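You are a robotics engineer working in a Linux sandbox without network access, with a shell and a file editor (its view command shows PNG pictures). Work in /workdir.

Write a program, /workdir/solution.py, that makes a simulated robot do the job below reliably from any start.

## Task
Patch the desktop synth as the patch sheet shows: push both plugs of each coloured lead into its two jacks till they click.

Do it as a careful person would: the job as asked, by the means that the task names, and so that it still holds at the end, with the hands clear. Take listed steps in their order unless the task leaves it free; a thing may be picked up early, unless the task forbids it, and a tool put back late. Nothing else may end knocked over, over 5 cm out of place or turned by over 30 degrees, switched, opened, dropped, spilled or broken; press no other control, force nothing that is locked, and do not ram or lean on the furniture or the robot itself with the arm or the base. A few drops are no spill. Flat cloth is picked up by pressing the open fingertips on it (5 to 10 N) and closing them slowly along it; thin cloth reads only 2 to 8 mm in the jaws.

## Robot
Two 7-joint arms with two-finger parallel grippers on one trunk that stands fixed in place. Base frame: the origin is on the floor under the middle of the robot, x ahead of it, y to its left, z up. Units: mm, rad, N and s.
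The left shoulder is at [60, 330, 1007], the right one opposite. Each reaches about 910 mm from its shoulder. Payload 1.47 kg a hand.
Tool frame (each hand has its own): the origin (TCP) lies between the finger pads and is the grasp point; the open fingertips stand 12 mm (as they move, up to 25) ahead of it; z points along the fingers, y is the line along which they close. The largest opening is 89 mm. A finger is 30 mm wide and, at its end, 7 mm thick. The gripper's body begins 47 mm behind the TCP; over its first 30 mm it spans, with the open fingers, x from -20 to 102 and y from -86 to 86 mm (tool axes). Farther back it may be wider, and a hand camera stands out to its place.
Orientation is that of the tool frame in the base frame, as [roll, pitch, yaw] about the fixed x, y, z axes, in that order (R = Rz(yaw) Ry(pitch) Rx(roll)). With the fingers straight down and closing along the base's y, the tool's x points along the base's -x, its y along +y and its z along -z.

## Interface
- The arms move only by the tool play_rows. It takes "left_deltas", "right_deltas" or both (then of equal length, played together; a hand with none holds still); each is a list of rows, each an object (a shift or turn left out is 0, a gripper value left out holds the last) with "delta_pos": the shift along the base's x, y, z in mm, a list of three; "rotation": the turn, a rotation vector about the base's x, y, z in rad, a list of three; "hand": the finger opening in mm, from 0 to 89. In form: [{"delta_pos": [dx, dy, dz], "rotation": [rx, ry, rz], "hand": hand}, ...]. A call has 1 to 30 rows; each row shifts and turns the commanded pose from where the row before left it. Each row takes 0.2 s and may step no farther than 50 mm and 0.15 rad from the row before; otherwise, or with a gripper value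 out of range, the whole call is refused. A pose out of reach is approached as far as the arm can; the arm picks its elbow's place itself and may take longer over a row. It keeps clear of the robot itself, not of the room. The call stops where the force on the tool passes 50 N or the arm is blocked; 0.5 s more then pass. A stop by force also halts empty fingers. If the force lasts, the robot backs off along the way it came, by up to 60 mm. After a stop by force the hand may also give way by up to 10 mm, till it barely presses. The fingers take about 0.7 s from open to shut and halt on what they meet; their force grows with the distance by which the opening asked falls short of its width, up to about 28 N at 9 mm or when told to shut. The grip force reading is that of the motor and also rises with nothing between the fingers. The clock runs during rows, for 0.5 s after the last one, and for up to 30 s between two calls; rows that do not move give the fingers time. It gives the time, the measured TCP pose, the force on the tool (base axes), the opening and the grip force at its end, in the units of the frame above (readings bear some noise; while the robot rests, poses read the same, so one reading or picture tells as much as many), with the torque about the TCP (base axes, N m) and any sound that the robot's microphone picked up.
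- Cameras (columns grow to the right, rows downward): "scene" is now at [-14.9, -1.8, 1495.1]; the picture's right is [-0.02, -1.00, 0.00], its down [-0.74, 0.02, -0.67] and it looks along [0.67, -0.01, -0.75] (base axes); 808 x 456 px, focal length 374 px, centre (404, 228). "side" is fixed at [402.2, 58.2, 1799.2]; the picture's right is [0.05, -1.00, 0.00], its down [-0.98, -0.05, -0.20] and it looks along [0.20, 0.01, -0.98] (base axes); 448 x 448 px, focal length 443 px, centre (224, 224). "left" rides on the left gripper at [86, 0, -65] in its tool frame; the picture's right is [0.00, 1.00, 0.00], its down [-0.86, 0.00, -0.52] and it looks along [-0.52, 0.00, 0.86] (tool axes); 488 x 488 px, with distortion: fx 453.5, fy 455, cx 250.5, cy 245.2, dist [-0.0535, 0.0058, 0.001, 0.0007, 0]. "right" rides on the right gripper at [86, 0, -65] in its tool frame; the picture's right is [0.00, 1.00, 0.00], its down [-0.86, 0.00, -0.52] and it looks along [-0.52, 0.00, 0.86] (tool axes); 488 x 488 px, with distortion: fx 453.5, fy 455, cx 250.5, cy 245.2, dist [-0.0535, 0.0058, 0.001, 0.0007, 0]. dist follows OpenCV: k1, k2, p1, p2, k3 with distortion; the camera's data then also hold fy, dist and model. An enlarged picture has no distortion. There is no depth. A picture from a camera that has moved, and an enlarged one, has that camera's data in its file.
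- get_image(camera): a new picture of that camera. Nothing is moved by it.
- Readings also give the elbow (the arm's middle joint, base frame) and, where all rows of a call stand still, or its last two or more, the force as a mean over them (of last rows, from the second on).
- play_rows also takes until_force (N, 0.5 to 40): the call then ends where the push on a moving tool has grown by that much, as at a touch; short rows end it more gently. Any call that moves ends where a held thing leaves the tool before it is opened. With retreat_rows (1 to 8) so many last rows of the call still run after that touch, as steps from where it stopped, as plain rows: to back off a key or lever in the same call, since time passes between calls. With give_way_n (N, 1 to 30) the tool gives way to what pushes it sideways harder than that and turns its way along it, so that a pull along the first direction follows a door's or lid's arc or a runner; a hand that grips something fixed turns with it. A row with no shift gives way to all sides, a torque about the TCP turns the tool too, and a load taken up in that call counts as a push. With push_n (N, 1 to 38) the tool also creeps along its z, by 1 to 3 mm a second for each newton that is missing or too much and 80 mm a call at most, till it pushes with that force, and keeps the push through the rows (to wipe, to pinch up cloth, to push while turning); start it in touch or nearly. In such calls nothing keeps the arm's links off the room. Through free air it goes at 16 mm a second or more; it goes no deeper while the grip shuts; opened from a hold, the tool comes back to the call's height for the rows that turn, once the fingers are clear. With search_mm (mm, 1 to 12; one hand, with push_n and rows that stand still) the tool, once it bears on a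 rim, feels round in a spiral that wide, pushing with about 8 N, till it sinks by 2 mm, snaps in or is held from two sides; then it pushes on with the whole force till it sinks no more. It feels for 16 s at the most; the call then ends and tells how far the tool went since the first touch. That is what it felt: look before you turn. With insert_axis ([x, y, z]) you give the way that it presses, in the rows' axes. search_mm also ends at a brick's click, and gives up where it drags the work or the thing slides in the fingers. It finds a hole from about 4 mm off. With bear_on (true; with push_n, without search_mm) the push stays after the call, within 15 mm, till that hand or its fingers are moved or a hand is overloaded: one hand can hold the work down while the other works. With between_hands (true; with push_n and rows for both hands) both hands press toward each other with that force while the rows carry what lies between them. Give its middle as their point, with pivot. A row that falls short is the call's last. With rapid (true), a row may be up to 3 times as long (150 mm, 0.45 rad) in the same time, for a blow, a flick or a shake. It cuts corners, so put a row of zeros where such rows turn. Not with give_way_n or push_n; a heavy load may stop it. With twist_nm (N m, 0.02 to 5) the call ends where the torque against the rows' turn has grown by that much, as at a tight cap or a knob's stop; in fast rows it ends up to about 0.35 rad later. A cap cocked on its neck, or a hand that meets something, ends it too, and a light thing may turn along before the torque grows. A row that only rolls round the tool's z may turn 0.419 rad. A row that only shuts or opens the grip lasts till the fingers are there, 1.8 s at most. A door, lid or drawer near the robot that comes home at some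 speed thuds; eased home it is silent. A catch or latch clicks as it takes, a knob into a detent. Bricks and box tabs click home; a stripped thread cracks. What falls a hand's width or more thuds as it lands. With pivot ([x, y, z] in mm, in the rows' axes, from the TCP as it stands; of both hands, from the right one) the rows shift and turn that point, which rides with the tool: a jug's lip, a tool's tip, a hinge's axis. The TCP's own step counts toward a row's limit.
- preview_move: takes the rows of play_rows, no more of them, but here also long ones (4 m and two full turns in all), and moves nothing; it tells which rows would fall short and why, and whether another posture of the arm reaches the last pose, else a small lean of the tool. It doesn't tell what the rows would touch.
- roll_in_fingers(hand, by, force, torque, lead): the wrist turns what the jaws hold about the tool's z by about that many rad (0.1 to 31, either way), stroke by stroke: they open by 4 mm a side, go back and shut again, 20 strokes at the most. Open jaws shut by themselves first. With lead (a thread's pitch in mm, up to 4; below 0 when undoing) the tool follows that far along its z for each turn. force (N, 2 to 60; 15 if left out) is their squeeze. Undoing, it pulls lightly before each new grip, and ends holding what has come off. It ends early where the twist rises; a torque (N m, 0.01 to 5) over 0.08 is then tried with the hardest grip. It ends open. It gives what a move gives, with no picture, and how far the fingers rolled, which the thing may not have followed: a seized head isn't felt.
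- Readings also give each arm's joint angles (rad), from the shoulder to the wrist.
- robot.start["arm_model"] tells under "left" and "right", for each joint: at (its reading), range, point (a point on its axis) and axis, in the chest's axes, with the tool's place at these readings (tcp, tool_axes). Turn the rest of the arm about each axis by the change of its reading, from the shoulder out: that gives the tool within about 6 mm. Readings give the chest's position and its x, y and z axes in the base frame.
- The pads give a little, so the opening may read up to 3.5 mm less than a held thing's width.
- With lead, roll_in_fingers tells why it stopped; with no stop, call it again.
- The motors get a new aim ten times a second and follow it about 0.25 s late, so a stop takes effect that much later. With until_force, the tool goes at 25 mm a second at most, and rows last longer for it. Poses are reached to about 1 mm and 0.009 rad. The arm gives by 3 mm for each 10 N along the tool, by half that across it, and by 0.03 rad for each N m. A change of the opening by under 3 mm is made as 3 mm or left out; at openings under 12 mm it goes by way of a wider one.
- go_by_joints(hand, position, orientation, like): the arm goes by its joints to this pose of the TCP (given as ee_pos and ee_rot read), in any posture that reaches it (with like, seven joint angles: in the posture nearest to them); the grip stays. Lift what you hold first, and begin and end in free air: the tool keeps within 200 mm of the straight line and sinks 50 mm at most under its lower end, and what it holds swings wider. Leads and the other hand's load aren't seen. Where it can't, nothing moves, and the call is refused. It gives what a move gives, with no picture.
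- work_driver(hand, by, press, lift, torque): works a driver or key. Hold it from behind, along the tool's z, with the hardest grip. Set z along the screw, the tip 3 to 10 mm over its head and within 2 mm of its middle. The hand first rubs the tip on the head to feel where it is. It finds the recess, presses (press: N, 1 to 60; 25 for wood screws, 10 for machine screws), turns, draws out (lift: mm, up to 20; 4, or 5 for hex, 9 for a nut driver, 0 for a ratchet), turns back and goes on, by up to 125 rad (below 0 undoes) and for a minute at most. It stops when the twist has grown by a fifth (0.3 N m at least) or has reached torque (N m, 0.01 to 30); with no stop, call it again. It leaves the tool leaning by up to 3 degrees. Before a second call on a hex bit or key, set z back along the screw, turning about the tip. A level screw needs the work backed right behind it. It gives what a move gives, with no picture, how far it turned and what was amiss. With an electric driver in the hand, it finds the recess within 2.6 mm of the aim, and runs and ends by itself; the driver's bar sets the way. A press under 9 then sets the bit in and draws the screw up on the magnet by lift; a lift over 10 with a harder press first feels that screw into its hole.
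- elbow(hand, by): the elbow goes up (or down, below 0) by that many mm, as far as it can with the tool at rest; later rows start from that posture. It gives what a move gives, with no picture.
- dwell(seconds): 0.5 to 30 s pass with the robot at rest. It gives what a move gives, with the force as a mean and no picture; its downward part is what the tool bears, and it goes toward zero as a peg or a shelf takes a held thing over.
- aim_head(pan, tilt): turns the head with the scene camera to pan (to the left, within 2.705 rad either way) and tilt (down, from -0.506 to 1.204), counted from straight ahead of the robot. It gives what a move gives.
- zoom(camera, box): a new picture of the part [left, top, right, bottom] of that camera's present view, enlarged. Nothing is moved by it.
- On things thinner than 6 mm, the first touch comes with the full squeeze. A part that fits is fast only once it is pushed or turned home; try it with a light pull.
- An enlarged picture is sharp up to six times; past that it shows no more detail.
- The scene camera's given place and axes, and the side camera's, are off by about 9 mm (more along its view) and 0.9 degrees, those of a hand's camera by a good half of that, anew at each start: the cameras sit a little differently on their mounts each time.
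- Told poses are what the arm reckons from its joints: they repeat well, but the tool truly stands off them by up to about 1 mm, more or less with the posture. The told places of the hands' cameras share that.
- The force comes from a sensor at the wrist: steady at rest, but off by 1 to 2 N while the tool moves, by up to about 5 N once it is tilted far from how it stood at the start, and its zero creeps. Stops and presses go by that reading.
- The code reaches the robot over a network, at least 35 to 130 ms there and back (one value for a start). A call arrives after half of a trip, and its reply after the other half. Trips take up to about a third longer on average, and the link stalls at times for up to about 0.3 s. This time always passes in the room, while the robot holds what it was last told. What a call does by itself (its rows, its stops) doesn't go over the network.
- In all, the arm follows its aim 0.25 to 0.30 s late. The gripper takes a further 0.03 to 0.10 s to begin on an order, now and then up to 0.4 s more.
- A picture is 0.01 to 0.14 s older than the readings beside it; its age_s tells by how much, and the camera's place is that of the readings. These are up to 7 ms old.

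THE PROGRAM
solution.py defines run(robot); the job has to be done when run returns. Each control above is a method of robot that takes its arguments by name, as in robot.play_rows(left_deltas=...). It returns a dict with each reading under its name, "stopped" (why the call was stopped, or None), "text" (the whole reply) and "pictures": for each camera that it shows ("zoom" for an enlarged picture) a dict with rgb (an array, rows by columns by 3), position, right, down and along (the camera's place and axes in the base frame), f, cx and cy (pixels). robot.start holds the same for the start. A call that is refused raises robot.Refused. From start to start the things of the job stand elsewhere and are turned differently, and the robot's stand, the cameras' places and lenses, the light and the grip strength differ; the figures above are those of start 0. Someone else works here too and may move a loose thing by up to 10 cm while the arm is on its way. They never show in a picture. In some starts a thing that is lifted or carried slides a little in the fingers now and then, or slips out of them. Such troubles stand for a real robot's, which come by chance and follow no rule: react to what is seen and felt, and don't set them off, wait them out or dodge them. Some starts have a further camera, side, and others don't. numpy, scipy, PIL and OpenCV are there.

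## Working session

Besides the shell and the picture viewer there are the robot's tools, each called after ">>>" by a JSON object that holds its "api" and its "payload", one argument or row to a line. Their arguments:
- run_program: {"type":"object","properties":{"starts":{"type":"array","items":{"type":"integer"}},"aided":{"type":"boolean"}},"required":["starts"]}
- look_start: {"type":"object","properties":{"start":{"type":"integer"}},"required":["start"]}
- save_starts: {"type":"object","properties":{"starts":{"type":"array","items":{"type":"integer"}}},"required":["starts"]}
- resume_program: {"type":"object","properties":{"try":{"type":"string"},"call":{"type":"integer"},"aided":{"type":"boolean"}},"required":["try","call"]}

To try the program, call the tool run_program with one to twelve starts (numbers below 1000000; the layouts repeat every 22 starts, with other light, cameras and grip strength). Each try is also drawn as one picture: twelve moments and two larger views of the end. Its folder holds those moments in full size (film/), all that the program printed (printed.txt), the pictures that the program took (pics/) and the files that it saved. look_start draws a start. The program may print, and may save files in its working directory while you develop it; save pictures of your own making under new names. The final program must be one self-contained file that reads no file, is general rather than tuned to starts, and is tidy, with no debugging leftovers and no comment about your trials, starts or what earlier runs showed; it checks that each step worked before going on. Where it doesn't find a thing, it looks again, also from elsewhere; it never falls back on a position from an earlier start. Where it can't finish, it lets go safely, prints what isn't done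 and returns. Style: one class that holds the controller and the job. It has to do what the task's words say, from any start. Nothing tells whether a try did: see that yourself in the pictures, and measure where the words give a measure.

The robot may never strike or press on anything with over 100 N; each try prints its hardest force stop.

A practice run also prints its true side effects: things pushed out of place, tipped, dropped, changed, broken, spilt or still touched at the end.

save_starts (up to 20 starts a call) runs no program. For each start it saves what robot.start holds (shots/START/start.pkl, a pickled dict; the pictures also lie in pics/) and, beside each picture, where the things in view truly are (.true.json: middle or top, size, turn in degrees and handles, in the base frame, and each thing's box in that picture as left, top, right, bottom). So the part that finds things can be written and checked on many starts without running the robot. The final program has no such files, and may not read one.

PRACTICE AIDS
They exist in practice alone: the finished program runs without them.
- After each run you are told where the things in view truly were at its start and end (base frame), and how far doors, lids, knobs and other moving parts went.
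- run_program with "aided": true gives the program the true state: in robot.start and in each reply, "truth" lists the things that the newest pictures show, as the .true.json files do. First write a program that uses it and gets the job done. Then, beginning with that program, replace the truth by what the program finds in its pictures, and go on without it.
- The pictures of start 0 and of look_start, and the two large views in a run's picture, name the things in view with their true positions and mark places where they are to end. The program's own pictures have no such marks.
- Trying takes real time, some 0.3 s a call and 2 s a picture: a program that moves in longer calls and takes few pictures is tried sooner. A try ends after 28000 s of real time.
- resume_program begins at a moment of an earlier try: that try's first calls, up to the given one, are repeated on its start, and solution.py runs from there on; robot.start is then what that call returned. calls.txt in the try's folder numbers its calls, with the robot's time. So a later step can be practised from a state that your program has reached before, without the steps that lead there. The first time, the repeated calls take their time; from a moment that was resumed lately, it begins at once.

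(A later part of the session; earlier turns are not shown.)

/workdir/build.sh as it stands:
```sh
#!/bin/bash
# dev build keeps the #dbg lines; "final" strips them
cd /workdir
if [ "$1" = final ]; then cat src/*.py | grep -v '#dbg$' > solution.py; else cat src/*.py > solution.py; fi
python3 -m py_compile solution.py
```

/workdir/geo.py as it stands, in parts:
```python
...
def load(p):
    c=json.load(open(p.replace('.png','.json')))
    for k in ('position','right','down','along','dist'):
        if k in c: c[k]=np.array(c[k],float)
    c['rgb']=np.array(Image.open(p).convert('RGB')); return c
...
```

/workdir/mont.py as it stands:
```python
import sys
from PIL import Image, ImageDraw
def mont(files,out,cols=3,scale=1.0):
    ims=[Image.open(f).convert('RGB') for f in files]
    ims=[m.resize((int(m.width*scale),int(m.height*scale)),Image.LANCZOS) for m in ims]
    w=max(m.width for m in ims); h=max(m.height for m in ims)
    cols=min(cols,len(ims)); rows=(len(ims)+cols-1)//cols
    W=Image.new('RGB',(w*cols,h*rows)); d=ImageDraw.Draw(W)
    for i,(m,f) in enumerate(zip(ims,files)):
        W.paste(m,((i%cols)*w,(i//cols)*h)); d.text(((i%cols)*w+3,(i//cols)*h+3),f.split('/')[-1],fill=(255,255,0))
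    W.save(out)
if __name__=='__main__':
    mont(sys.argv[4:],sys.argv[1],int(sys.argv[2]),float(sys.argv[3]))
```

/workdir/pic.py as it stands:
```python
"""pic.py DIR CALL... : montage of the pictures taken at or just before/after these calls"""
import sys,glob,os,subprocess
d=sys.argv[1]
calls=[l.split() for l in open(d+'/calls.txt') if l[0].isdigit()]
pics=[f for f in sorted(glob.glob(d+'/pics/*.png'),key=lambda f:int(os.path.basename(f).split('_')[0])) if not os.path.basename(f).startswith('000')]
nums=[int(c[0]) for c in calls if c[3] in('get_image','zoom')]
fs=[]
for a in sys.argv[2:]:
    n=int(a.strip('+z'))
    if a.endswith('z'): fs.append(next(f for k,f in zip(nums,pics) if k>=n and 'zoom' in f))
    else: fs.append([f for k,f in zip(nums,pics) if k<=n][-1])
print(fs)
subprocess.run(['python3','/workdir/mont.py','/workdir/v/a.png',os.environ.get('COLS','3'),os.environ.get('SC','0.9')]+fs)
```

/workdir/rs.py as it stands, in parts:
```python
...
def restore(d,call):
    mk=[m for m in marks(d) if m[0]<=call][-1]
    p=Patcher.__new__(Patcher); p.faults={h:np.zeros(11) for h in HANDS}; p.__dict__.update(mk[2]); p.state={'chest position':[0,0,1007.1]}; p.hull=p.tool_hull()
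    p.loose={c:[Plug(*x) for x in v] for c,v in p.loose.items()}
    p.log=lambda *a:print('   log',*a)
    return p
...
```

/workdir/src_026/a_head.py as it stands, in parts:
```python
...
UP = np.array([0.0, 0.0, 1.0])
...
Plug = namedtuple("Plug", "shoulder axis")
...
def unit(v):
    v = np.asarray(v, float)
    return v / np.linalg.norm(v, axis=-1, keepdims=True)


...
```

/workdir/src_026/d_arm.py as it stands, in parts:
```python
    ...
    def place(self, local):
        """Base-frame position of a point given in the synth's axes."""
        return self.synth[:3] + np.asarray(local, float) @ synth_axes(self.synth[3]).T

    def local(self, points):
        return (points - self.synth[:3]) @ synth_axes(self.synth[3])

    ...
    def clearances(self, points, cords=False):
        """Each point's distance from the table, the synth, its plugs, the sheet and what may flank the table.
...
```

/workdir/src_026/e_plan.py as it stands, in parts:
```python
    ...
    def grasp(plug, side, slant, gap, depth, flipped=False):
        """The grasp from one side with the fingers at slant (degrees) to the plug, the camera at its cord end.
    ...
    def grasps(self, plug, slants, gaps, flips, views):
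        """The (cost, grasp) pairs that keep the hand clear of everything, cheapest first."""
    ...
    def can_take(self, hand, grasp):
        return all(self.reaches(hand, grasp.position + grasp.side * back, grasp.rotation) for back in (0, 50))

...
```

```bash
cd /workdir && f(){ awk -v a=$2 -v b=$3 '$1>=a && $1<=b' runs/026_start$1/log.txt | grep -v "${5:-   \\.}" | sed 's/array//g; s/  */ /g' | cut -c1-${4:-150}; }; f 35 1525 1565 230 xxxx; grep -h "NOTE" runs/026_start*/log.txt | grep -v "heard: snap\|out of reach" | sed 's/array//g; s/  */ /g' | cut -c1-330 | head -20; echo; f 35 760 800 170
```

```text
 1527.0 #964 . r 0 joints off [ 0.32 -0.12 -0.08] F [1.2, -1.1, 0.7] q [-0.2 0.14 0.7 2.35 2.41 0.03 -0.3 ] []
 1528.6 #965 . r 5 {} off [ 0.2 -0.23 -0.29] F [0.9, -1.2, 0.9] q [ 0.09 0.43 0.39 2.05 2.57 0.01 -0.54] []
 1529.7 #967 close 1.0 1.0 [ 0.11 0.08 -0.2 ] [-0. 0. 0.02]
 1531.1 #968 . r 3 {} off [ 0.98 -0.06 0.19] F [0.8, -1.1, 0.8] q [ 0.1 0.51 0.34 2.01 2.55 0.05 -0.55] []
 1533.1 #969 . r 7 {'until_force': 3} off [0.41 0. 0.47] F [0.9, -1.1, 0.9] q [ 0.12 0.55 0.31 2. 2.55 0.08 -0.56] []
 1533.1 #969 touch -2.34 [ 0.9 -1.1 0.9]
 1534.1 #970 grip 2.3 [-34.97 -0. 56.4 ] -51.21 0.0
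 1534.1 #970 lay at [105. -72. -34.] [-0.71 -0.01 -0.71]
 1534.1 #970 carry room 12.62 23
 1548.1 #971 . r 38 {'until_force': 9} off [-26.02 -14.3 65.56] F [0.6, -0.8, 0.3] q [-0.08 1.12 1.28 1.11 2.05 -1.35 -1.92] []
 1551.6 #972 NOTE r 38 {'until_force': 9} off [-9.82 -1.7 19.36] F [0.5, -0.8, 0.5] q [ 0.25 1.39 1.42 0.51 1.72 -1.57 -2.4 ] ['right hand out of reach, approached as far as the arm can: row 8 (row 8: the arm is stretched; short b
 1551.6 #972 SETBACK pink 15 the lead caught on something
 1551.6 #974 lay at [105. -72. -34.] [-0.71 -0.01 -0.71]
 1551.6 #974 carry room 12.62 7
 1553.6 #975 NOTE r 7 {'until_force': 9} off [-11.69 -2.51 41.77] F [0.6, -0.9, 0.6] q [ 0.27 1.37 1.5 0.47 1.65 -1.62 -2.42] ['right hand out of reach, approached as far as the arm can: row 2 (row 2: joint 6 at its end (1 is at t
 1553.6 #975 SETBACK in recover the lead caught on something
 1553.6 #975 lay at [105. -72. -34.] [-0.71 -0.01 -0.71]
 1553.6 #975 carry room 12.62 8
 1554.7 #976 NOTE r 8 {'until_force': 9} off [-13.31 -2.3 48.97] F [0.6, -0.7, 0.6] q [ 0.27 1.36 1.5 0.47 1.65 -1.63 -2.42] ['right hand out of reach, approached as far as the arm can: row 1 (row 1: joint 6 at its end (1 is at th
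 1554.7 #976 SETBACK in recover the lead caught on something
 1557.1 #977 . r 9 {'until_force': 3} off [ 0.08 -0.38 -0.07] F [0.7, -0.9, 0.6] q [ 0.13 1.41 1.49 0.75 1.65 -1.56 -2.28] []
 1561.7 #979 . r 14 {'until_force': 4} off [ 0.19 -0.05 1.09] F [0.6, -0.7, 0.6] q [ 0.27 1.31 1.49 0.48 1.69 -1.67 -2.41] []
 1561.7 #979 ==== pink 15
 1561.7 #979 detour 29.15 2
 1564.0 #980 . r 0 joints off [ 0.66 -0.07 0.36] F [0.8, -1.1, 0.0] q [ 0.41 0.25 0.71 1.41 0.85 -0.82 -1.2 ] []
 1984.4 #1239 NOTE l 0 joints off [-19.8 -22.15 79.72] F [0.0, 0.2, -0.2] q [ 2.13 1.63 -1.34 2.15 2.62 -0.05 -1.21] stopped (left hand): the arm was blocked (arm near the robot's body); the commanded pose i ["stopped (left hand): the arm was blocked (arm near the robot's body); the commanded pose is now the measured one"]
 2019.5 #1261 NOTE l 0 joints off [ -9.8 -82.25 126.75] F [0.4, 0.2, -0.6] q [ 2.13 1.62 -1.33 2.16 2.58 -0.04 -1.17] stopped (left hand): the arm was blocked (arm near the robot's body); the commanded pose i ["stopped (left hand): the arm was blocked (arm near the robot's body); the commanded pose is now the measured one"]
 2020.4 #1262 NOTE l 0 joints off [-29.15 234.3 -63.77] F [0.0, 0.5, -0.6] q [ 2.13 1.62 -1.33 2.16 2.58 -0.04 -1.17] stopped (left hand): the arm was blocked (arm near the robot's body); the commanded pose i ["stopped (left hand): the arm was blocked (arm near the robot's body); the commanded pose is now the measured one"]
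 2028.3 #1267 NOTE l 0 joints off [-17.52 -19.39 80.11] F [0.1, 0.5, -0.8] q [ 2.13 1.62 -1.33 2.16 2.58 -0.04 -1.17] stopped (left hand): the arm was blocked (arm near the robot's body); the commanded pose i ["stopped (left hand): the arm was blocked (arm near the robot's body); the commanded pose is now the measured one"]
 2029.2 #1268 NOTE l 0 joints off [-29.15 234.3 -63.77] F [0.4, 0.4, -0.6] q [ 2.13 1.62 -1.33 2.16 2.58 -0.04 -1.17] stopped (left hand): the arm was blocked (arm near the robot's body); the commanded pose i ["stopped (left hand): the arm was blocked (arm near the robot's body); the commanded pose is now the measured one"]
 992.2 #640 NOTE l 2 {} off [ 0.8 -0.11 0.16] F [0.1, -0.9, 0.6] q [ 1.7 1.65 -1.14 1.7 1.09 -0.28 0.57] stopped in row 2 (left hand): the held thing left the tool; the commanded pose is now the []
 1670.7 #1125 NOTE r 1 {} off [10.17 4.2 40.31] F [-3.3, -0.4, 4.2] q [ 0.58 0.64 -0.29 1.67 -2.06 0.02 2.3 ] stopped in row 1 (right hand): the arm was blocked; the commanded pose is now the measured []
 1702.5 #1118 NOTE r 1 {} off [1.55 0.13 2. ] F [1.7, -1.6, -0.1] q [ 0.78 0.71 -0.74 2.07 -0.61 -0.49 0.92] ['heard: pop']
 1859.0 #1242 NOTE r 1 {} off [ 9.54 4.41 38.59] F [-1.1, -2.3, 3.0] q [ 0.45 0.65 -0.22 2.14 0.03 -0.59 0.15] stopped in row 1 (right hand): the arm was blocked; the commanded pose is now the measured []
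 1668.5 #1032 NOTE r 1 {} off [-0.1 -0.1 -1.8] F [0.4, -1.2, 1.5] q [ 0.54 0.47 -0.15 2.06 -1.16 0.16 1.52] stopped in row 1 (right hand): the force on the tool passed its limit at 50 N (the reading []
 1595.1 #1047 NOTE r 1 {} off [10.25 -0.06 39.02] F [-3.1, -1.1, 2.3] q [-0.28 0.6 0.39 2.1 0.39 -0.45 -0.5 ] stopped in row 1 (right hand): the arm was blocked; the commanded pose is now the measured []

 761.7 #475 ==== blue 3
 761.7 #475 detour 25.52 2
 768.4 #480 sight 0.84 0.84
 768.4 #480 follow [0, 2, 3, 4, 6, 9, 11] [0.13 0.21 0. 0.04]
 777.1 #486 found blue [(1.0, ([-264.3, -1. , -50.5]), ([-1., 0., -0.])), (1.0, ([-220.6, -1.8, -50.7]), ([-1., -0., -0.]))]
 780.7 #489 found blue [(1.0, ([-264.3, -0.9, -50.6]), ([-1., 0., -0.])), (1.0, ([-220.7, -1.5, -51.3]), ([-1., -0., -0.]))]
 780.7 #489 found blue [(1.0, ([-264.4, -1.1, -50.1]), ([-1., 0., 0.])), (1.0, ([-220.7, -1.7, -50.2]), ([-1., -0., -0.]))]
 780.7 #489 confirmed blue 1.0 [-264.31 -1.03 -50.46] [-1. 0. -0.] 1
 780.7 #489 confirmed blue 1.0 [-220.6 -1.76 -50.65] [-1. -0. -0.] 2
 780.7 #489 SETBACK blue 3 the plug lies where the fingers cannot take it
 780.7 #491 ==== blue 3
 789.4 #494 sight 0.83 0.83
 789.4 #494 follow [0, 2, 3, 4, 6, 9, 11] [0.3 0.17 0. 0.02]
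```

```bash
cd /workdir && cat rs.py; cat tc.py | head -40; cat mkexp.py; python3 - <<'E'
import pickle
s=pickle.load(open('/workdir/shots/0/start.pkl','rb'))
print(s['arm_model']['left']['range']); print(s['arm_model']['right']['range'])
E
```

```text
exec(open('/workdir/cal.py').read().split("if __na"+"me")[0])
def restore(d,call):
    mk=[m for m in marks(d) if m[0]<=call][-1]
    p=Patcher.__new__(Patcher); p.faults={h:np.zeros(11) for h in HANDS}; p.__dict__.update(mk[2]); p.state={'chest position':[0,0,1007.1]}; p.hull=p.tool_hull()
    p.loose={c:[Plug(*x) for x in v] for c,v in p.loose.items()}
    p.log=lambda *a:print('   log',*a)
    return p
def setq(p,h,q):
    p.hand=h; p.synth=p.synth_by_hand[h]; p.state[h+'_joint angles']=np.array(q); p.orders={h:p.forward(h,np.array(q))[:2]}
exec(open('/workdir/rs.py').read())
import re
ims=[]
def views_before(d,call,p):
    sh=[s for s in shots(d) if s[0]<=call][-3:]; vs=[]
    for n,kind,h,q,f in sh:
        v=lv(f); v['told']=v['eye'],v['axes'],p.forward(h,q)[2:]; vs.append(p.corrected(v,p.faults[h]))
    p.hand=h; p.synth=p.synth_by_hand[h]
    return vs
cases=[('runs/024_start17',1078,'blue'),('runs/024_start17',1052,'blue'),('runs/024_start15',800,'blue')]
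for d,pat in (('runs/024_start11','pink 15'),('runs/024_start15','red 8')):
    on=False
    for l in open(d+'/log.txt'):
        if '====' in l: on=pat in l
        if on and ' plan ' in l: cases.append((d,int(l.split()[1][1:]),pat.split()[0])); break
for d,call,c in cases:
    p=restore(d,call); p.target=None; vs=views_before(d,call,p)
    l=[l for l in open(d+'/log.txt') if f'#{call} confirmed' in l][0]
    a,b=[np.array([float(x) for x in m.split()]) for m in re.findall(r'\[(.*?)\]',l)]
    pl=Plug(p.place(a),unit(b)); t=time.time(); cd=p.cord(vs,c,pl); print(d,call,len(cd),round(time.time()-t,2)); print(p.local(cd[::4]).round().tolist())
    for h in HANDS:
        t=time.time(); r=p.plan_shift(h,c,[pl],vs); print('  ',h,round(time.time()-t,1),r and (round(r[0],2),r[2].held is None,p.local(r[2].position+r[2].rotation[:,2]*18).round(),r[2].rotation[:,2].round(2),r[2].rotation[:,1].round(2),r[2].opening))
    row=[]
    for v in vs:
        im=draw(v,[pl])
        for x in project(v,cd)[0]: cv2.circle(im,tuple(np.rint(x).astype(int).tolist()),2,(255,255,0),-1)
        row.append(cv2.resize(im,None,fx=0.6,fy=0.6))
    ims.append(np.vstack(row))
Image.fromarray(np.hstack(ims)).save('v/a.png')
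"""mkexp.py EXPFILE : solution.py = dev build + experiment (which defines run); arm model embedded as MODEL"""
import sys,pickle,subprocess,json
import numpy as np
subprocess.run(['./build.sh'])
st=pickle.load(open('shots/0/start.pkl','rb'))
def plain(o):
    if isinstance(o,dict): return {k:plain(v) for k,v in o.items()}
    if isinstance(o,(list,tuple,np.ndarray)): return [plain(v) for v in o]
    return float(o) if isinstance(o,(np.floating,np.integer)) else o
n=sys.argv[2] if len(sys.argv)>2 else '0'
st=pickle.load(open(f'shots/{n}/start.pkl','rb'))
open('solution.py','a').write('\nMODEL=%r\nPAN=%r\n'%(plain(st['arm_model']),plain(st['head pan, tilt']))+open(sys.argv[1]).read())
subprocess.run(['python3','-m','py_compile','solution.py'])
[[-3.05433, 3.05433], [-2.02458, 2.05949], [-3.05433, 3.05433], [-0.05236, 3.15905], [-3.05433, 3.05433], [-1.65806, 3.10669], [-3.05433, 3.05433]]
[[-3.05433, 3.05433], [-2.02458, 2.05949], [-3.05433, 3.05433], [-0.05236, 3.15905], [-3.05433, 3.05433], [-1.65806, 3.10669], [-3.05433, 3.05433]]
```

```bash
cd /workdir && awk '$1>=1530' runs/026_start34/log.txt | grep -v '   \.\|detour\|inspect \(red\|orange\|yellow\)' | sed 's/array//g; s/  */ /g' | cut -c1-120 | grep -v "sight\|follow" | head -130
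```

```text
 1536.0 #996 ==== inspection 0
 1562.5 #1014 inspect blue 3 0.99 [ 0.39 0.05 -0.91] False
 1562.5 #1014 PROUD set() -1.01
 1583.9 #1029 inspect green 5 1.0 [-0.23 0.46 -1.57] False
 1583.9 #1029 inspect green 12 0.81 [-0.2 0.42 -1.11] False
 1583.9 #1029 inspect blue 14 0.91 [-0.39 -0.03 1.94] False
 1583.9 #1029 inspect purple 7 0.97 [ 0.04 0.31 -1.31] False
 1583.9 #1029 inspect purple 13 0.67 [-0.14 0.27 -1.34] False
 1583.9 #1029 inspect pink 6 0.95 [ 0.05 0.46 -1.46] False
 1583.9 #1029 inspect pink 15 0.62 [-0. 0.18 -1.38] False
 1583.9 #1029 PROUD {14} -1.34
 1583.9 #1029 ==== blue 14
 1599.1 #1042 mend 0.86 [-0.47 -0.05 1.76] False
 1599.1 #1042 standing grasp 55 29.5
 1609.6 #1048 top grip 7.6
 1610.4 #1049 press 2.53 [-1.2 0.4 5.4] 7.6 14
 1611.2 #1050 press 2.62 [-1.4 0.4 9.7] 7.6 14
 1612.0 #1051 press 2.54 [-3. 0. 12.5] 7.6 14
 1612.8 #1052 press 2.58 [-3.1 -0.8 16.7] 7.6 14
 1613.7 #1053 press 2.56 [-3.6 -0.9 19.8] 7.6 14
 1614.5 #1054 press 2.55 [-2.8 -0.9 22.8] 7.6 14
 1615.5 #1055 press 1.73 [-1.9 -0.2 24.7] 7.6 14
 1616.3 #1056 press 1.67 [-1.5 0.5 27.4] 7.6 14
 1617.1 #1057 press 1.42 [-3.6 -1.1 31.2] 7.6 14
 1618.0 #1058 press 1.14 [-3. -0.7 34.1] 7.6 14
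 1618.8 #1059 press 0.98 [-2.3 -0.9 35.9] 7.6 14
 1619.6 #1060 press 0.95 [-2.3 -0.4 39.1] 7.6 14
 1620.4 #1061 press 0.93 [-3.6 -0.9 42.1] 7.6 14
 1629.6 #1064 ==== inspection 0
 1651.3 #1079 inspect blue 3 0.98 [ 0.49 0.14 -0.96] False
 1651.3 #1079 PROUD set() -0.97
 1672.5 #1094 inspect green 5 1.0 [-0.29 0.31 -1.4 ] False
 1672.5 #1094 inspect green 12 0.79 [-0.24 0.06 -1.04] False
 1672.5 #1094 inspect blue 14 0.88 [-0.53 -0.06 1.76] False
 1672.5 #1094 inspect purple 7 0.96 [ 0. 0.38 -1.4 ] False
 1672.5 #1094 inspect purple 13 0.7 [-0.19 0.2 -1.4 ] False
 1672.5 #1094 inspect pink 6 0.98 [ 0.01 0.42 -1.32] False
 1672.5 #1094 inspect pink 15 0.63 [-0.06 0.04 -1.36] False
 1672.5 #1094 PROUD {14} -1.36
 1672.5 #1094 ==== blue 14
 1687.5 #1107 mend 0.87 [-0.23 -0.18 2.04] True
 1687.5 #1107 standing grasp 50 9
 1698.4 #1113 press 2.09 [ 1.5 1.2 -7.2] 14.0 14
 1699.2 #1114 press 2.82 [ -1.3 -0.2 -13.8] 14.0 14
 1700.0 #1115 press 6.76 [ -0.6 1. -14.8] 14.0 14
 1700.8 #1116 press 16.31 [-2.2 -0.1 -6.3] 14.0 14
 1701.7 #1117 press 16.68 [ 2.7 0.2 -6.6] 14.0 14
 1702.5 #1118 NOTE r 1 {} off [1.55 0.13 2. ] F [1.7, -1.6, -0.1] q [ 0.78 0.71 -0.74 2.07 -0.61 -0.49 0.92] ['heard: po
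 1702.5 #1118 press 22.18 [ 1.7 0.1 -1.6] 14.0 14
 1703.3 #1119 press 22.69 [ 0.6 0.3 -2.6] 14.0 14
 1704.1 #1120 press 26.18 [ 0. 0.7 -2.3] 14.0 14
 1704.9 #1121 press 29.41 [-0.3 1. -2.3] 14.0 14
 1705.8 #1122 press 31.81 [-0.2 1. -1.9] 14.0 14
 1706.6 #1123 press 34.87 [ 0.1 0.7 -2.1] 14.0 14
 1708.7 #1126 hover [] [0. 0. 0.]
 1712.3 #1128 gauge -0.82
 1735.7 #1141 peck 0.0 0.0 27.43 [-0.3 0. 0.5] 0.0
 1739.2 #1144 peck -1.5 0.0 28.15 [0.5 0. 0.4] 0.0
 1743.1 #1147 peck 2.0 0.0 19.33 [-2.1 0.3 2. ] 0.5
 1743.9 #1148 press 18.37 [-2.4 0. 4.5] 14.0 14
 1744.7 #1149 press 17.03 [-0.7 -0.3 5.2] 14.0 14
 1745.5 #1150 press 13.4 [ 0.2 -0.5 4.2] 14.0 14
 1746.3 #1151 press 12.1 [-1.4 -0.1 7.2] 14.0 14
 1747.2 #1152 press 11.32 [-2.5 -0.6 10.2] 14.0 14
 1748.0 #1153 press 10.79 [-1.5 0.1 12.5] 14.0 14
 1748.9 #1154 press 9.52 [-0.9 0.1 15. ] 14.0 14
 1749.7 #1155 press 6.1 [-0.8 0.3 14.4] 14.0 14
 1750.5 #1156 press 4.2 [-0.7 0.3 14.6] 14.0 14
 1751.3 #1157 press 3.2 [-0.9 -0.5 17.4] 14.0 14
 1752.5 #1158 standing grasp 50.55 29.5
 1755.8 #1161 top grip 6.8
 1756.6 #1162 press 2.89 [-1.5 -0.3 4.7] 6.8 14
 1757.4 #1163 press 2.87 [-0.8 -0.7 7.2] 6.8 14
 1758.2 #1164 press 2.9 [-2.4 0. 11.1] 6.8 14
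 1759.0 #1165 press 2.82 [-2.6 -1.6 14.7] 6.8 14
 1759.9 #1166 press 2.92 [-2. -1.1 17.6] 6.8 14
 1760.7 #1167 press 2.62 [-1.3 -0.2 20.9] 6.8 14
 1761.5 #1168 press 2.09 [-3.4 -0.3 24.7] 6.8 14
 1762.3 #1169 press 1.62 [-3.1 -0.6 27.6] 6.8 14
 1763.1 #1170 press 1.5 [-3.2 -0.7 31.2] 6.8 14
 1763.9 #1171 press 1.36 [-2.4 -0.3 34.4] 6.8 14
 1764.8 #1172 press 1.24 [-4. -0.5 38.5] 6.8 14
 1765.6 #1173 press 1.05 [-2.9 -0.8 38.8] 6.8 14
 1766.4 #1174 NOTE r 1 {} off [ 7.89 2.32 33.84] F [-2.1, -0.5, 40.6] q [ 0.78 0.73 -0.75 2.07 -0.6 -0.52 0.92] ['heard:
 1766.4 #1174 press 0.59 [-1.9 0.2 41.1] 6.8 15
 1775.2 #1177 ==== inspection 0
 1797.7 #1193 inspect blue 3 0.99 [ 0.42 0.16 -0.97] False
 1797.7 #1193 PROUD set() -1.0
 1819.1 #1208 inspect green 5 1.0 [-0.16 0.22 -1.19] False
 1819.1 #1208 inspect green 12 0.79 [-0.05 0.07 -0.71] False
 1819.1 #1208 inspect blue 14 0.94 [-0.51 -0.27 1.82] False
 1819.1 #1208 inspect purple 7 0.97 [ 0.01 0.22 -1.19] False
 1819.1 #1208 inspect purple 13 0.63 [ 0.01 0.03 -0.82] False
 1819.1 #1208 inspect pink 6 0.98 [ 0.05 0.31 -1.29] False
 1819.1 #1208 inspect pink 15 0.63 [-0.06 -0.13 -1.01] False
 1819.1 #1208 PROUD {14} -1.01
 1819.1 #1208 ==== blue 14
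 1834.3 #1221 mend 0.86 [-0.42 0. 1.36] False
 1834.3 #1221 standing grasp 55 29.5
 1846.2 #1227 top grip 7.6
 1847.0 #1228 press 2.35 [-0.9 -1.2 6. ] 7.6 15
 1847.8 #1229 press 2.4 [-2.3 -1.2 9.7] 7.6 15
 1848.6 #1230 press 2.44 [-2.4 -1. 12.9] 7.6 15
 1849.5 #1231 press 2.22 [-0.5 -0.7 15.3] 7.6 15
 1850.3 #1232 press 2.12 [-3.8 -1.3 19.9] 7.6 15
 1851.1 #1233 press 2.18 [-3.9 -1.9 22.6] 7.6 15
 1851.9 #1234 press 1.95 [-2.2 -0.2 24.3] 7.6 15
 1852.8 #1235 press 1.67 [-2.9 -0.8 27.9] 7.6 15
 1853.6 #1236 press 1.43 [-1.4 -1. 31.6] 7.6 15
 1854.4 #1237 press -0.86 [-2.7 -1.3 31.2] 8.0 15
 1855.2 #1238 press -0.9 [-2.4 -0.9 34.5] 8.0 15
 1856.0 #1239 press -0.96 [-4.6 -1.6 38.5] 8.0 15
 1856.8 #1240 press -1.05 [-0.6 -0.1 38.9] 8.0 15
 1857.7 #1241 press -1.09 [-2.3 -0.8 41.8] 8.0 15
 1859.0 #1242 NOTE r 1 {} off [ 9.54 4.41 38.59] F [-1.1, -2.3, 3.0] q [ 0.45 0.65 -0.22 2.14 0.03 -0.59 0.15] stopped i
 1859.0 #1242 press -1.01 [-0.6 -1.1 2.9] 8.0 15
 1867.2 #1245 ==== inspection 0
 1889.5 #1260 inspect blue 3 0.98 [ 0.45 0.18 -1.05] False
 1889.5 #1260 PROUD set() -1.05
 1911.5 #1275 inspect green 5 1.0 [-0.14 0.39 -1.2 ] False
 1911.5 #1275 inspect green 12 0.79 [-0.12 0.12 -0.53] False
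 1911.5 #1275 inspect blue 14 0.79 [-0.19 0.03 -1.29] False
 1911.5 #1275 inspect purple 7 0.97 [-0.03 0.23 -1.04] False
 1911.5 #1275 inspect purple 13 0.6 [-0.08 0.1 -0.96] False
 1911.5 #1275 inspect pink 6 0.98 [ 0.03 0.21 -1.01] False
 1911.5 #1275 inspect pink 15 0.59 [-0.11 -0.02 -1. ] False
 1911.5 #1275 PROUD set() -1.01
```

```bash
cd /workdir && cat > t35.py <<'E'
exec(open('/workdir/rs.py').read())
d='runs/026_start35'; p=restore(d,489); p.hand='left'; p.synth=p.synth_by_hand['left']
print(p.free_width,p.synth,{c:[p.local(x.shoulder).round() for x in v] for c,v in p.loose.items()})
pls=[Plug(p.place([-264.3,-1,-50.5]),unit([-1,0,0.])),Plug(p.place([-220.6,-1.8,-50.6]),unit([-1,0,0.]))]
for pl in pls:
    g=p.grasps(pl,(90,78,102,65,115,50,130),(4,-1,-8,12),(False,True),[])
    print(len(g),[ (round(c,1),p.can_take('left',x)) for c,x in g[:20]])
    gr=p.grasp(pl,UP,90,4,6.7); r=p.clearances(gr.position+p.hull@gr.rotation.T); print(r[:8].min(),r[8:].min(),p.hull[8+r[8:].argmin()])
E
python3 t35.py; grep survey runs/026_start35/log.txt | sed 's/array//g; s/  */ /g' | cut -c1-200; python3 pic.py runs/026_start35 489z 2>/dev/null; ls runs/026_start35/pics | sed -n '1,400p' | awk -F_ '$1>=505 && $1<=530' | grep png
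```

```text
(-300.0, np.float64(463.94996527638085)) [651.66  28.13 788.69   0.02] {'red': [array([308.,  49., -51.]), array([263.,  53., -51.])], 'orange': [array([-273.,   58.,  -51.]), array([228.,  47., -51.])], 'yellow': [], 'green': [], 'blue': [array([-238.,   14.,  -51.])], 'purple': [], 'pink': [array([370.,  88., -51.]), array([416.,  88., -51.])]}
0 []
0.7999999999999545 -29.173023546963464 [-12. -65. -45.]
0 []
0.6999999999999318 -6.934014590385118 [ 13.  31. -22.]
 84.6 #67 survey red [(0.99, ([308., 50., -51.])), (0.92, ([263., 54., -51.])), (0.57, ([276., 155., -51.]))]
 84.6 #67 survey orange [(0.94, ([-274., 59., -51.])), (0.92, ([228., 48., -51.])), (0.92, ([228., 162., -51.])), (0.87, ([-317., 52., -51.]))]
 84.6 #67 survey yellow [(0.96, ([252., -68., -51.])), (0.93, ([ 260., -108., -51.])), (0.68, ([-397., -78., -51.])), (0.68, ([444., 103., -51.]))]
 84.6 #67 survey green [(0.99, ([-146., -116., -51.])), (0.98, ([-155., -74., -51.])), (0.42, ([-296., -116., -51.])), (0.41, ([-257., -100., -51.]))]
 84.6 #67 survey blue [(0.9, ([-238., 15., -51.])), (0.69, ([ 394., -195., -51.])), (0.66, ([ 435., -116., -51.])), (0.63, ([ 425., -191., -51.]))]
 84.6 #67 survey purple [(0.98, ([-54., -79., -51.])), (0.97, ([ -70., -121., -51.]))]
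 84.6 #67 survey pink [(0.93, ([370., 90., -51.])), (0.86, ([416., 90., -51.])), (0.61, ([416., 222., -51.])), (0.52, ([368., 176., -51.]))]
 882.2 #559 survey orange [(0.93, ([-274., 57., -51.])), (0.93, ([228., 162., -51.])), (0.86, ([-316., 51., -51.])), (0.85, ([213., -24., -51.]))]
['runs/026_start35/pics/540_zoom.png']
529_left.png
```

```bash
cd /workdir && for s in 34 39 42 37 31 27 28 29 30 32 33 35; do echo "== $s"; awk '/====  inspection/{n++} n==1' runs/026_start$s/log.txt | awk '/====/{m++} m==1' | grep " joints \|REFUSED" | sed 's/array//g; s/  */ /g; s/off.*q \[/[/; s/joints//' | cut -c1-90 | awk '{printf "%s | ", substr($0, index($0,$4))} END{print ""}' | sed 's/ \[\]//g; s/\. *\]/]/g' | fold -w 250; done 2>/dev/null | head -70
```

```text
== 34
r 0  [ 0.31 -0.35 -0.68 2.2 -0.48 0.54 0.56] | r 0  [-0.73 -0.36 -0.01 2.03 -0. 1.47 0.01] | l 0  [ 0.49 -0.01 0.08 2.23 -0.04 0.03 0.04] | l 0  [ 0.49 0.43 -0.01 2.54 -0.01 -1.11 0] | l 0  [ 1.47 0.68 -0.63 2.34 0.77 -0.78 -0.19] | l 0  [ 0.34 0.29 
0.1 2.03 -0.06 -1.08 0.03] | l 0  [-0.78 0.59 0.84 2.43 -0.87 -0.7 0.24] | l 0  [-0.59 -0.23 0.39 2.23 -0.44 0.39 0.12] | l 0  [-0.45 -0.36 -0. 2.03 0. 1.47 0] | r 0  [ 0.35 -0.24 0.03 2.49 0.01 0.01 -0.01] | r 0  [ 0.31 0.25 -0.05 2.63 -0.02 -0.81 0
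.02] | r 0  [-0.41 -0.01 0.4 2.33 1.71 0.57 -1.69] | r 0  [ 1.35 0.61 -0.67 2.5 0.79 -0.84 -0.15] | 
== 39
r 0  [-0.15 -0.35 0.05 2. -0.04 1.14 -0.34] | r 0  [-0.73 -0.36 0. 2.03 0. 1.48 0] | l 0  [ 0.54 -0.07 0.06 2.3 0.04 0.02 -0.04] | l 0  [ 0.48 0.08 0.04 2.65 -0. -0.65 0] | l 0  [ 1.54 0.64 -0.64 2.42 0.78 -0.82 -0.18] | l 0  [ 0.35 0.25 0.12 2.11 -0
.06 -1.11 0.03] | l 0  [-0.83 0.56 0.87 2.5 -0.89 -0.72 0.23] | l 0  [-0.64 -0.25 0.43 2.27 -0.44 0.38 0.11] | l 0  [-0.46 -0.37 -0.01 2.03 -0.01 1.47 0.01] | r 0  [ 0.38 -0.34 0.01 2.57 0. 0.02 0] | r 0  [ 1.2 0.33 -0.62 2.65 0.54 -0.81 -0.16] | r 0
  [-0.53 -0.09 0.48 2.42 1.72 0.64 -1.7 ] | [-0.53 -0.09 0.48 2.42 1.72 0.64 -1.7 ] [ 1.16 0.73 -0.28 2.39 1.12  | r 0  [ 0.33 0.32 0.08 2.4 1.42 -0.3 -1] | [ 0.33 0.32 0.08 2.4 1.42 -0.3 -1] [ 1.16 0.73 -0.28 2.39 1.12 -1. | r 0  [ 0.74 0.52 -0.1 2.
4 1.28 -0.77 -0.67] | r 0  [ 1.15 0.72 -0.27 2.39 1.12 -1.25 -0.32] | 
== 42
l 0  [-0.39 -0.36 0.01 2.03 0. 1.47 -0] | r 0  [ 0.3 -0.34 0.03 2.57 0.02 0.02 -0.01] | r 0  [ 0.86 0.59 -0.17 2.52 0.42 -1.21 -0.08] | r 0  [-0.1 0.23 0.31 2.65 -0.41 -0.89 0.17] | r 0  [ 1.24 0.08 -0.56 2.25 -1.7 0.51 1.69] | r 0  [ 0.32 -0.34 0. 2
.57 0. 0.02 0.01] | r 0  [ 1.14 0.32 -0.62 2.67 0.54 -0.81 -0.16] | r 0  [-0.59 -0.11 0.48 2.43 1.72 0.64 -1.7 ] | [-0.59 -0.11 0.48 2.43 1.72 0.64 -1.7 ] [ 1.1 0.72 -0.29 2.4 1.12 -1 | r 0  [ 0.28 0.3 0.07 2.42 1.43 -0.3 -1] | [ 0.28 0.3 0.07 2.42 1
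.43 -0.3 -1] [ 1.1 0.72 -0.29 2.4 1.12 -1.25 | r 0  [ 0.69 0.51 -0.11 2.41 1.28 -0.77 -0.65] | r 0  [ 1.1 0.72 -0.28 2.4 1.12 -1.25 -0.31] | r 0  [ 0.2 -0.17 -0.17 1.85 0.69 -0.25 -0.29] | r 0  [-0.84 -0.36 0.02 2.03 0.01 1.48 -0.01] | 
== 37
r 0  [ 0.22 -0.29 -0.01 2.52 0.01 0.02 -0.01] | r 0  [ 0.34 0.3 0.01 2.54 0.01 -0.77 -0.01] | r 0  [-0.64 0.72 0.64 2.5 -0.65 -1.11 -0.09] | r 0  [ 0.39 0.41 -0.03 2.78 0.06 -0.99 -0.17] | r 0  [ 1.36 0.65 -0.64 2.41 0.77 -0.81 -0.17] | r 0  [ 0.21 -
0.29 0.01 2.52 0.02 0.02 -0.02] | r 0  [ 0.13 0.24 -0.05 2.65 -0.01 -0.82 0.01] | r 0  [-1.02 0.62 0.68 2.51 -0.78 -0.85 0.13] | r 0  [ 0.1 0.27 -0.01 2.86 -0. -0.84 0.01] | r 0  [ 1.21 0.62 -0.69 2.52 0.79 -0.85 -0.12] | r 0  [ 0.22 -0.22 -0.36 2.62
 0.4 0.31 -0.07] | r 0  [-0.77 -0.36 -0.02 2.02 -0.01 1.48 0.01] | 
== 31
l 0  [-0.12 -0.6 -0. 2.55 0. 0.52 0] | l 0  [-0.23 -0.41 -0.01 2.49 0. 0.63 -0] | l 0  [ 0.48 -0.26 -0.07 2.6 -1.26 1.05 1.35] | l 0  [-0.36 -0.55 0. 2.9 0.01 1.1 -0.13] | l 0  [-1.22 -0.24 0.1 2.69 1.36 1.2 -1.72] | l 0  [-0.12 -0.59 -0. 2.17 -0.01 
0.88 0.01] | l 0  [-0.04 -0.22 0.04 2.48 0.01 0.24 -0.01] | l 0  [ 0.9 -0.11 -0.61 2.55 -1.89 0.66 1.89] | l 0  [-0.11 -0.56 -0.28 2.22 -0.94 1.46 0.94] | l 0  [-1.04 -0.33 -0.01 1.89 -0.01 1.59 0.01] | 
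== 27
l 0  [ 0.46 -0.16 0.01 2.4 0.01 0.01 -0.01] | l 0  [ 1.24 0.4 -0.61 2.54 0.52 -0.74 -0.15] | l 0  [ 2.11 1.76 -1.25 2.07 2.85 -0.09 -1.29] | 
== 28
r 0  [ 0.41 -0.2 -0.55 1.72 -0.27 0.26 0.58] | r 0  [-0.72 -0.36 0. 2.03 0. 1.48 -0] | l 0  [ 0.48 0.02 0.08 2.2 -0.03 0.04 0.03] | l 0  [ 0.47 0.59 0. 2.45 -0.01 -1.17 0] | l 0  [ 1.43 0.69 -0.62 2.29 0.77 -0.76 -0.2 ] | l 0  [ 0.33 0.3 0.1 1.99 -0.
05 -1.05 0.03] | l 0  [-0.77 0.62 0.83 2.38 -0.88 -0.67 0.26] | l 0  [-0.61 -0.22 0.4 2.2 -0.45 0.41 0.13] | l 0  [-0.48 -0.36 -0.01 2.02 -0. 1.48 0] | r 0  [ 0.34 -0.2 0.04 2.44 0. 0.01 0] | r 0  [ 0.26 0.27 0. 2.6 -0.01 -0.79 0] | r 0  [-0.42 0.02 
0.42 2.3 1.7 0.56 -1.69] | r 0  [ 1.33 0.63 -0.66 2.46 0.79 -0.83 -0.16] | r 0  [ 0.32 -0.22 -0.34 2.6 0.39 0.31 -0.07] | r 0  [-0.72 -0.36 0.01 2.03 0.01 1.47 -0] | 
== 29
r 0  [ 0.31 -0.3 0.01 2.54 -0.01 0.02 0.01] | r 0  [ 0.82 0.61 -0.15 2.47 0.42 -1.18 -0.1 ] | r 0  [-0.09 0.26 0.3 2.61 -0.4 -0.87 0.17] | r 0  [ 1.31 0.13 -0.65 2.2 -1.67 0.48 1.68] | r 0  [ 0.33 -0.3 -0.01 2.54 0.02 0.02 -0.02] | r 0  [ 1.13 0.34 -
0.62 2.64 0.54 -0.8 -0.16] | r 0  [-0.58 -0.08 0.48 2.41 1.72 0.61 -1.7 ] | [-0.58 -0.08 0.48 2.41 1.72 0.61 -1.7 ] [ 1.08 0.73 -0.28 2.38 1.11  | r 0  [ 0.27 0.32 0.08 2.41 1.37 -0.32 -0.95] | [ 0.27 0.32 0.08 2.41 1.37 -0.32 -0.95] [ 1.08 0.73 -0.2
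8 2.38 1.11  | r 0  [ 0.67 0.52 -0.1 2.39 1.24 -0.78 -0.63] | r 0  [ 1.07 0.72 -0.27 2.38 1.11 -1.25 -0.32] | r 0  [ 0.28 -0.1 -0.24 2.53 0.53 0.43 -0.09] | r 0  [-0.72 -0.36 0. 2.03 0. 1.47 -0.01] | 
== 30
r 0  [ 0.39 -0.24 -0.03 2.48 -0.03 0.01 0.02] | r 0  [ 0.47 0.59 0.02 2.44 0.01 -1.17 -0.01] | r 0  [-0.13 0.66 0.2 2.43 -0.71 -1.26 0.16] | r 0  [ 0.64 0.33 -0.19 2.36 0.02 -1.35 -0.02] | r 0  [ 1.44 0.7 -0.62 2.28 0.78 -0.75 -0.21] | r 0  [ 0.38 -0
.24 -0.01 2.48 0. 0.01 0] | r 0  [ 0.24 0.23 0.02 2.67 -0. -0.82 -0.01] | r 0  [-0.18 -0.26 0.28 2.53 0.81 -0.11 -0.81] | r 0  [-0.55 -0.04 0.52 2.37 1.72 0.6 -1.71] | r 0  [ 1.47 0.47 -0.76 2.53 0.88 -0.8 -0.3 ] | r 0  [ 0.31 -0.23 -0.35 2.63 0.4 0.
3 -0.07] | r 0  [-0.74 -0.36 -0.02 2.03 -0.01 1.48 0.01] | 
== 32
r 0  [ 0.2 -0.28 0.01 2.51 -0.01 0.02 0.01] | r 0  [ 0.33 0.3 0.01 2.53 -0.01 -0.76 0] | r 0  [-0.18 0.76 0.16 2.4 -0.64 -1.33 0.11] | r 0  [ 0.57 0.36 -0.22 2.4 0.06 -1.39 -0.03] | r 0  [ 1.35 0.66 -0.63 2.4 0.79 -0.81 -0.18] | r 0  [ 0.18 -0.28 0.0
4 2.52 0.07 0.02 -0.05] | r 0  [ 0.08 0.24 0. 2.63 -0.01 -0.8 0] | r 0  [-1.02 0.62 0.67 2.5 -0.79 -0.84 0.14] | r 0  [ 0.08 0.28 0. 2.85 -0.01 -0.85 0.01] | r 0  [ 1.18 0.62 -0.66 2.5 0.8 -0.85 -0.15] | r 0  [ 0.19 -0.22 -0.32 2.61 0.41 0.31 -0.08] 
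| r 0  [-0.75 -0.36 -0.03 2.03 -0.01 1.47 0.01] | 
== 33
r 0  [-0.63 -0.36 0. 2.02 0. 1.48 0] | l 0  [ 0.43 -0.08 0.09 2.32 0.03 0.02 -0.02] | l 0  [ 0.81 0.6 -0.14 2.49 0.43 -1.2 -0.1 ] | l 0  [ 1.28 0.1 -0.63 2.23 -1.68 0.5 1.68] | l 0  [-0.9 0.57 0.86 2.47 -0.9 -0.7 0.26] | l 0  [-0.72 -0.24 0.41 2.25 -
0.46 0.39 0.13] | l 0  [-0.56 -0.37 -0. 2.04 -0. 1.47 0] | r 0  [ 0.41 -0.17 0.03 2.41 0.01 0.01 -0.01] | r 0  [ 0.33 0.27 0. 2.59 0. -0.79 -0.01] | r 0  [-0.09 -0.19 0.29 2.45 0.8 -0.14 -0.8 ] | r 0  [-0.39 0.03 0.47 2.29 1.7 0.55 -1.69] | r 0  [ 1.
4 0.63 -0.65 2.46 0.78 -0.83 -0.15] | r 0  [ 0.39 -0.22 -0.33 2.6 0.39 0.32 -0.09] | r 0  [-0.63 -0.36 -0. 2.03 0. 1.47 -0] | 
== 35
r 0  [ 0.1 -0.3 -0.07 2.03 -0.43 1.38 -0.29] | r 0  [-0.55 -0.36 -0. 2.03 -0. 1.48 0.01] | l 0  [ 0.42 -0.18 0.03 2.42 0.02 0.01 -0.01] | l 0  [ 1.22 0.39 -0.61 2.56 0.5 -0.75 -0.14] | l 0  [ 2.1 1.76 -1.24 2.08 2.8 -0.09 -1.24] | 
```

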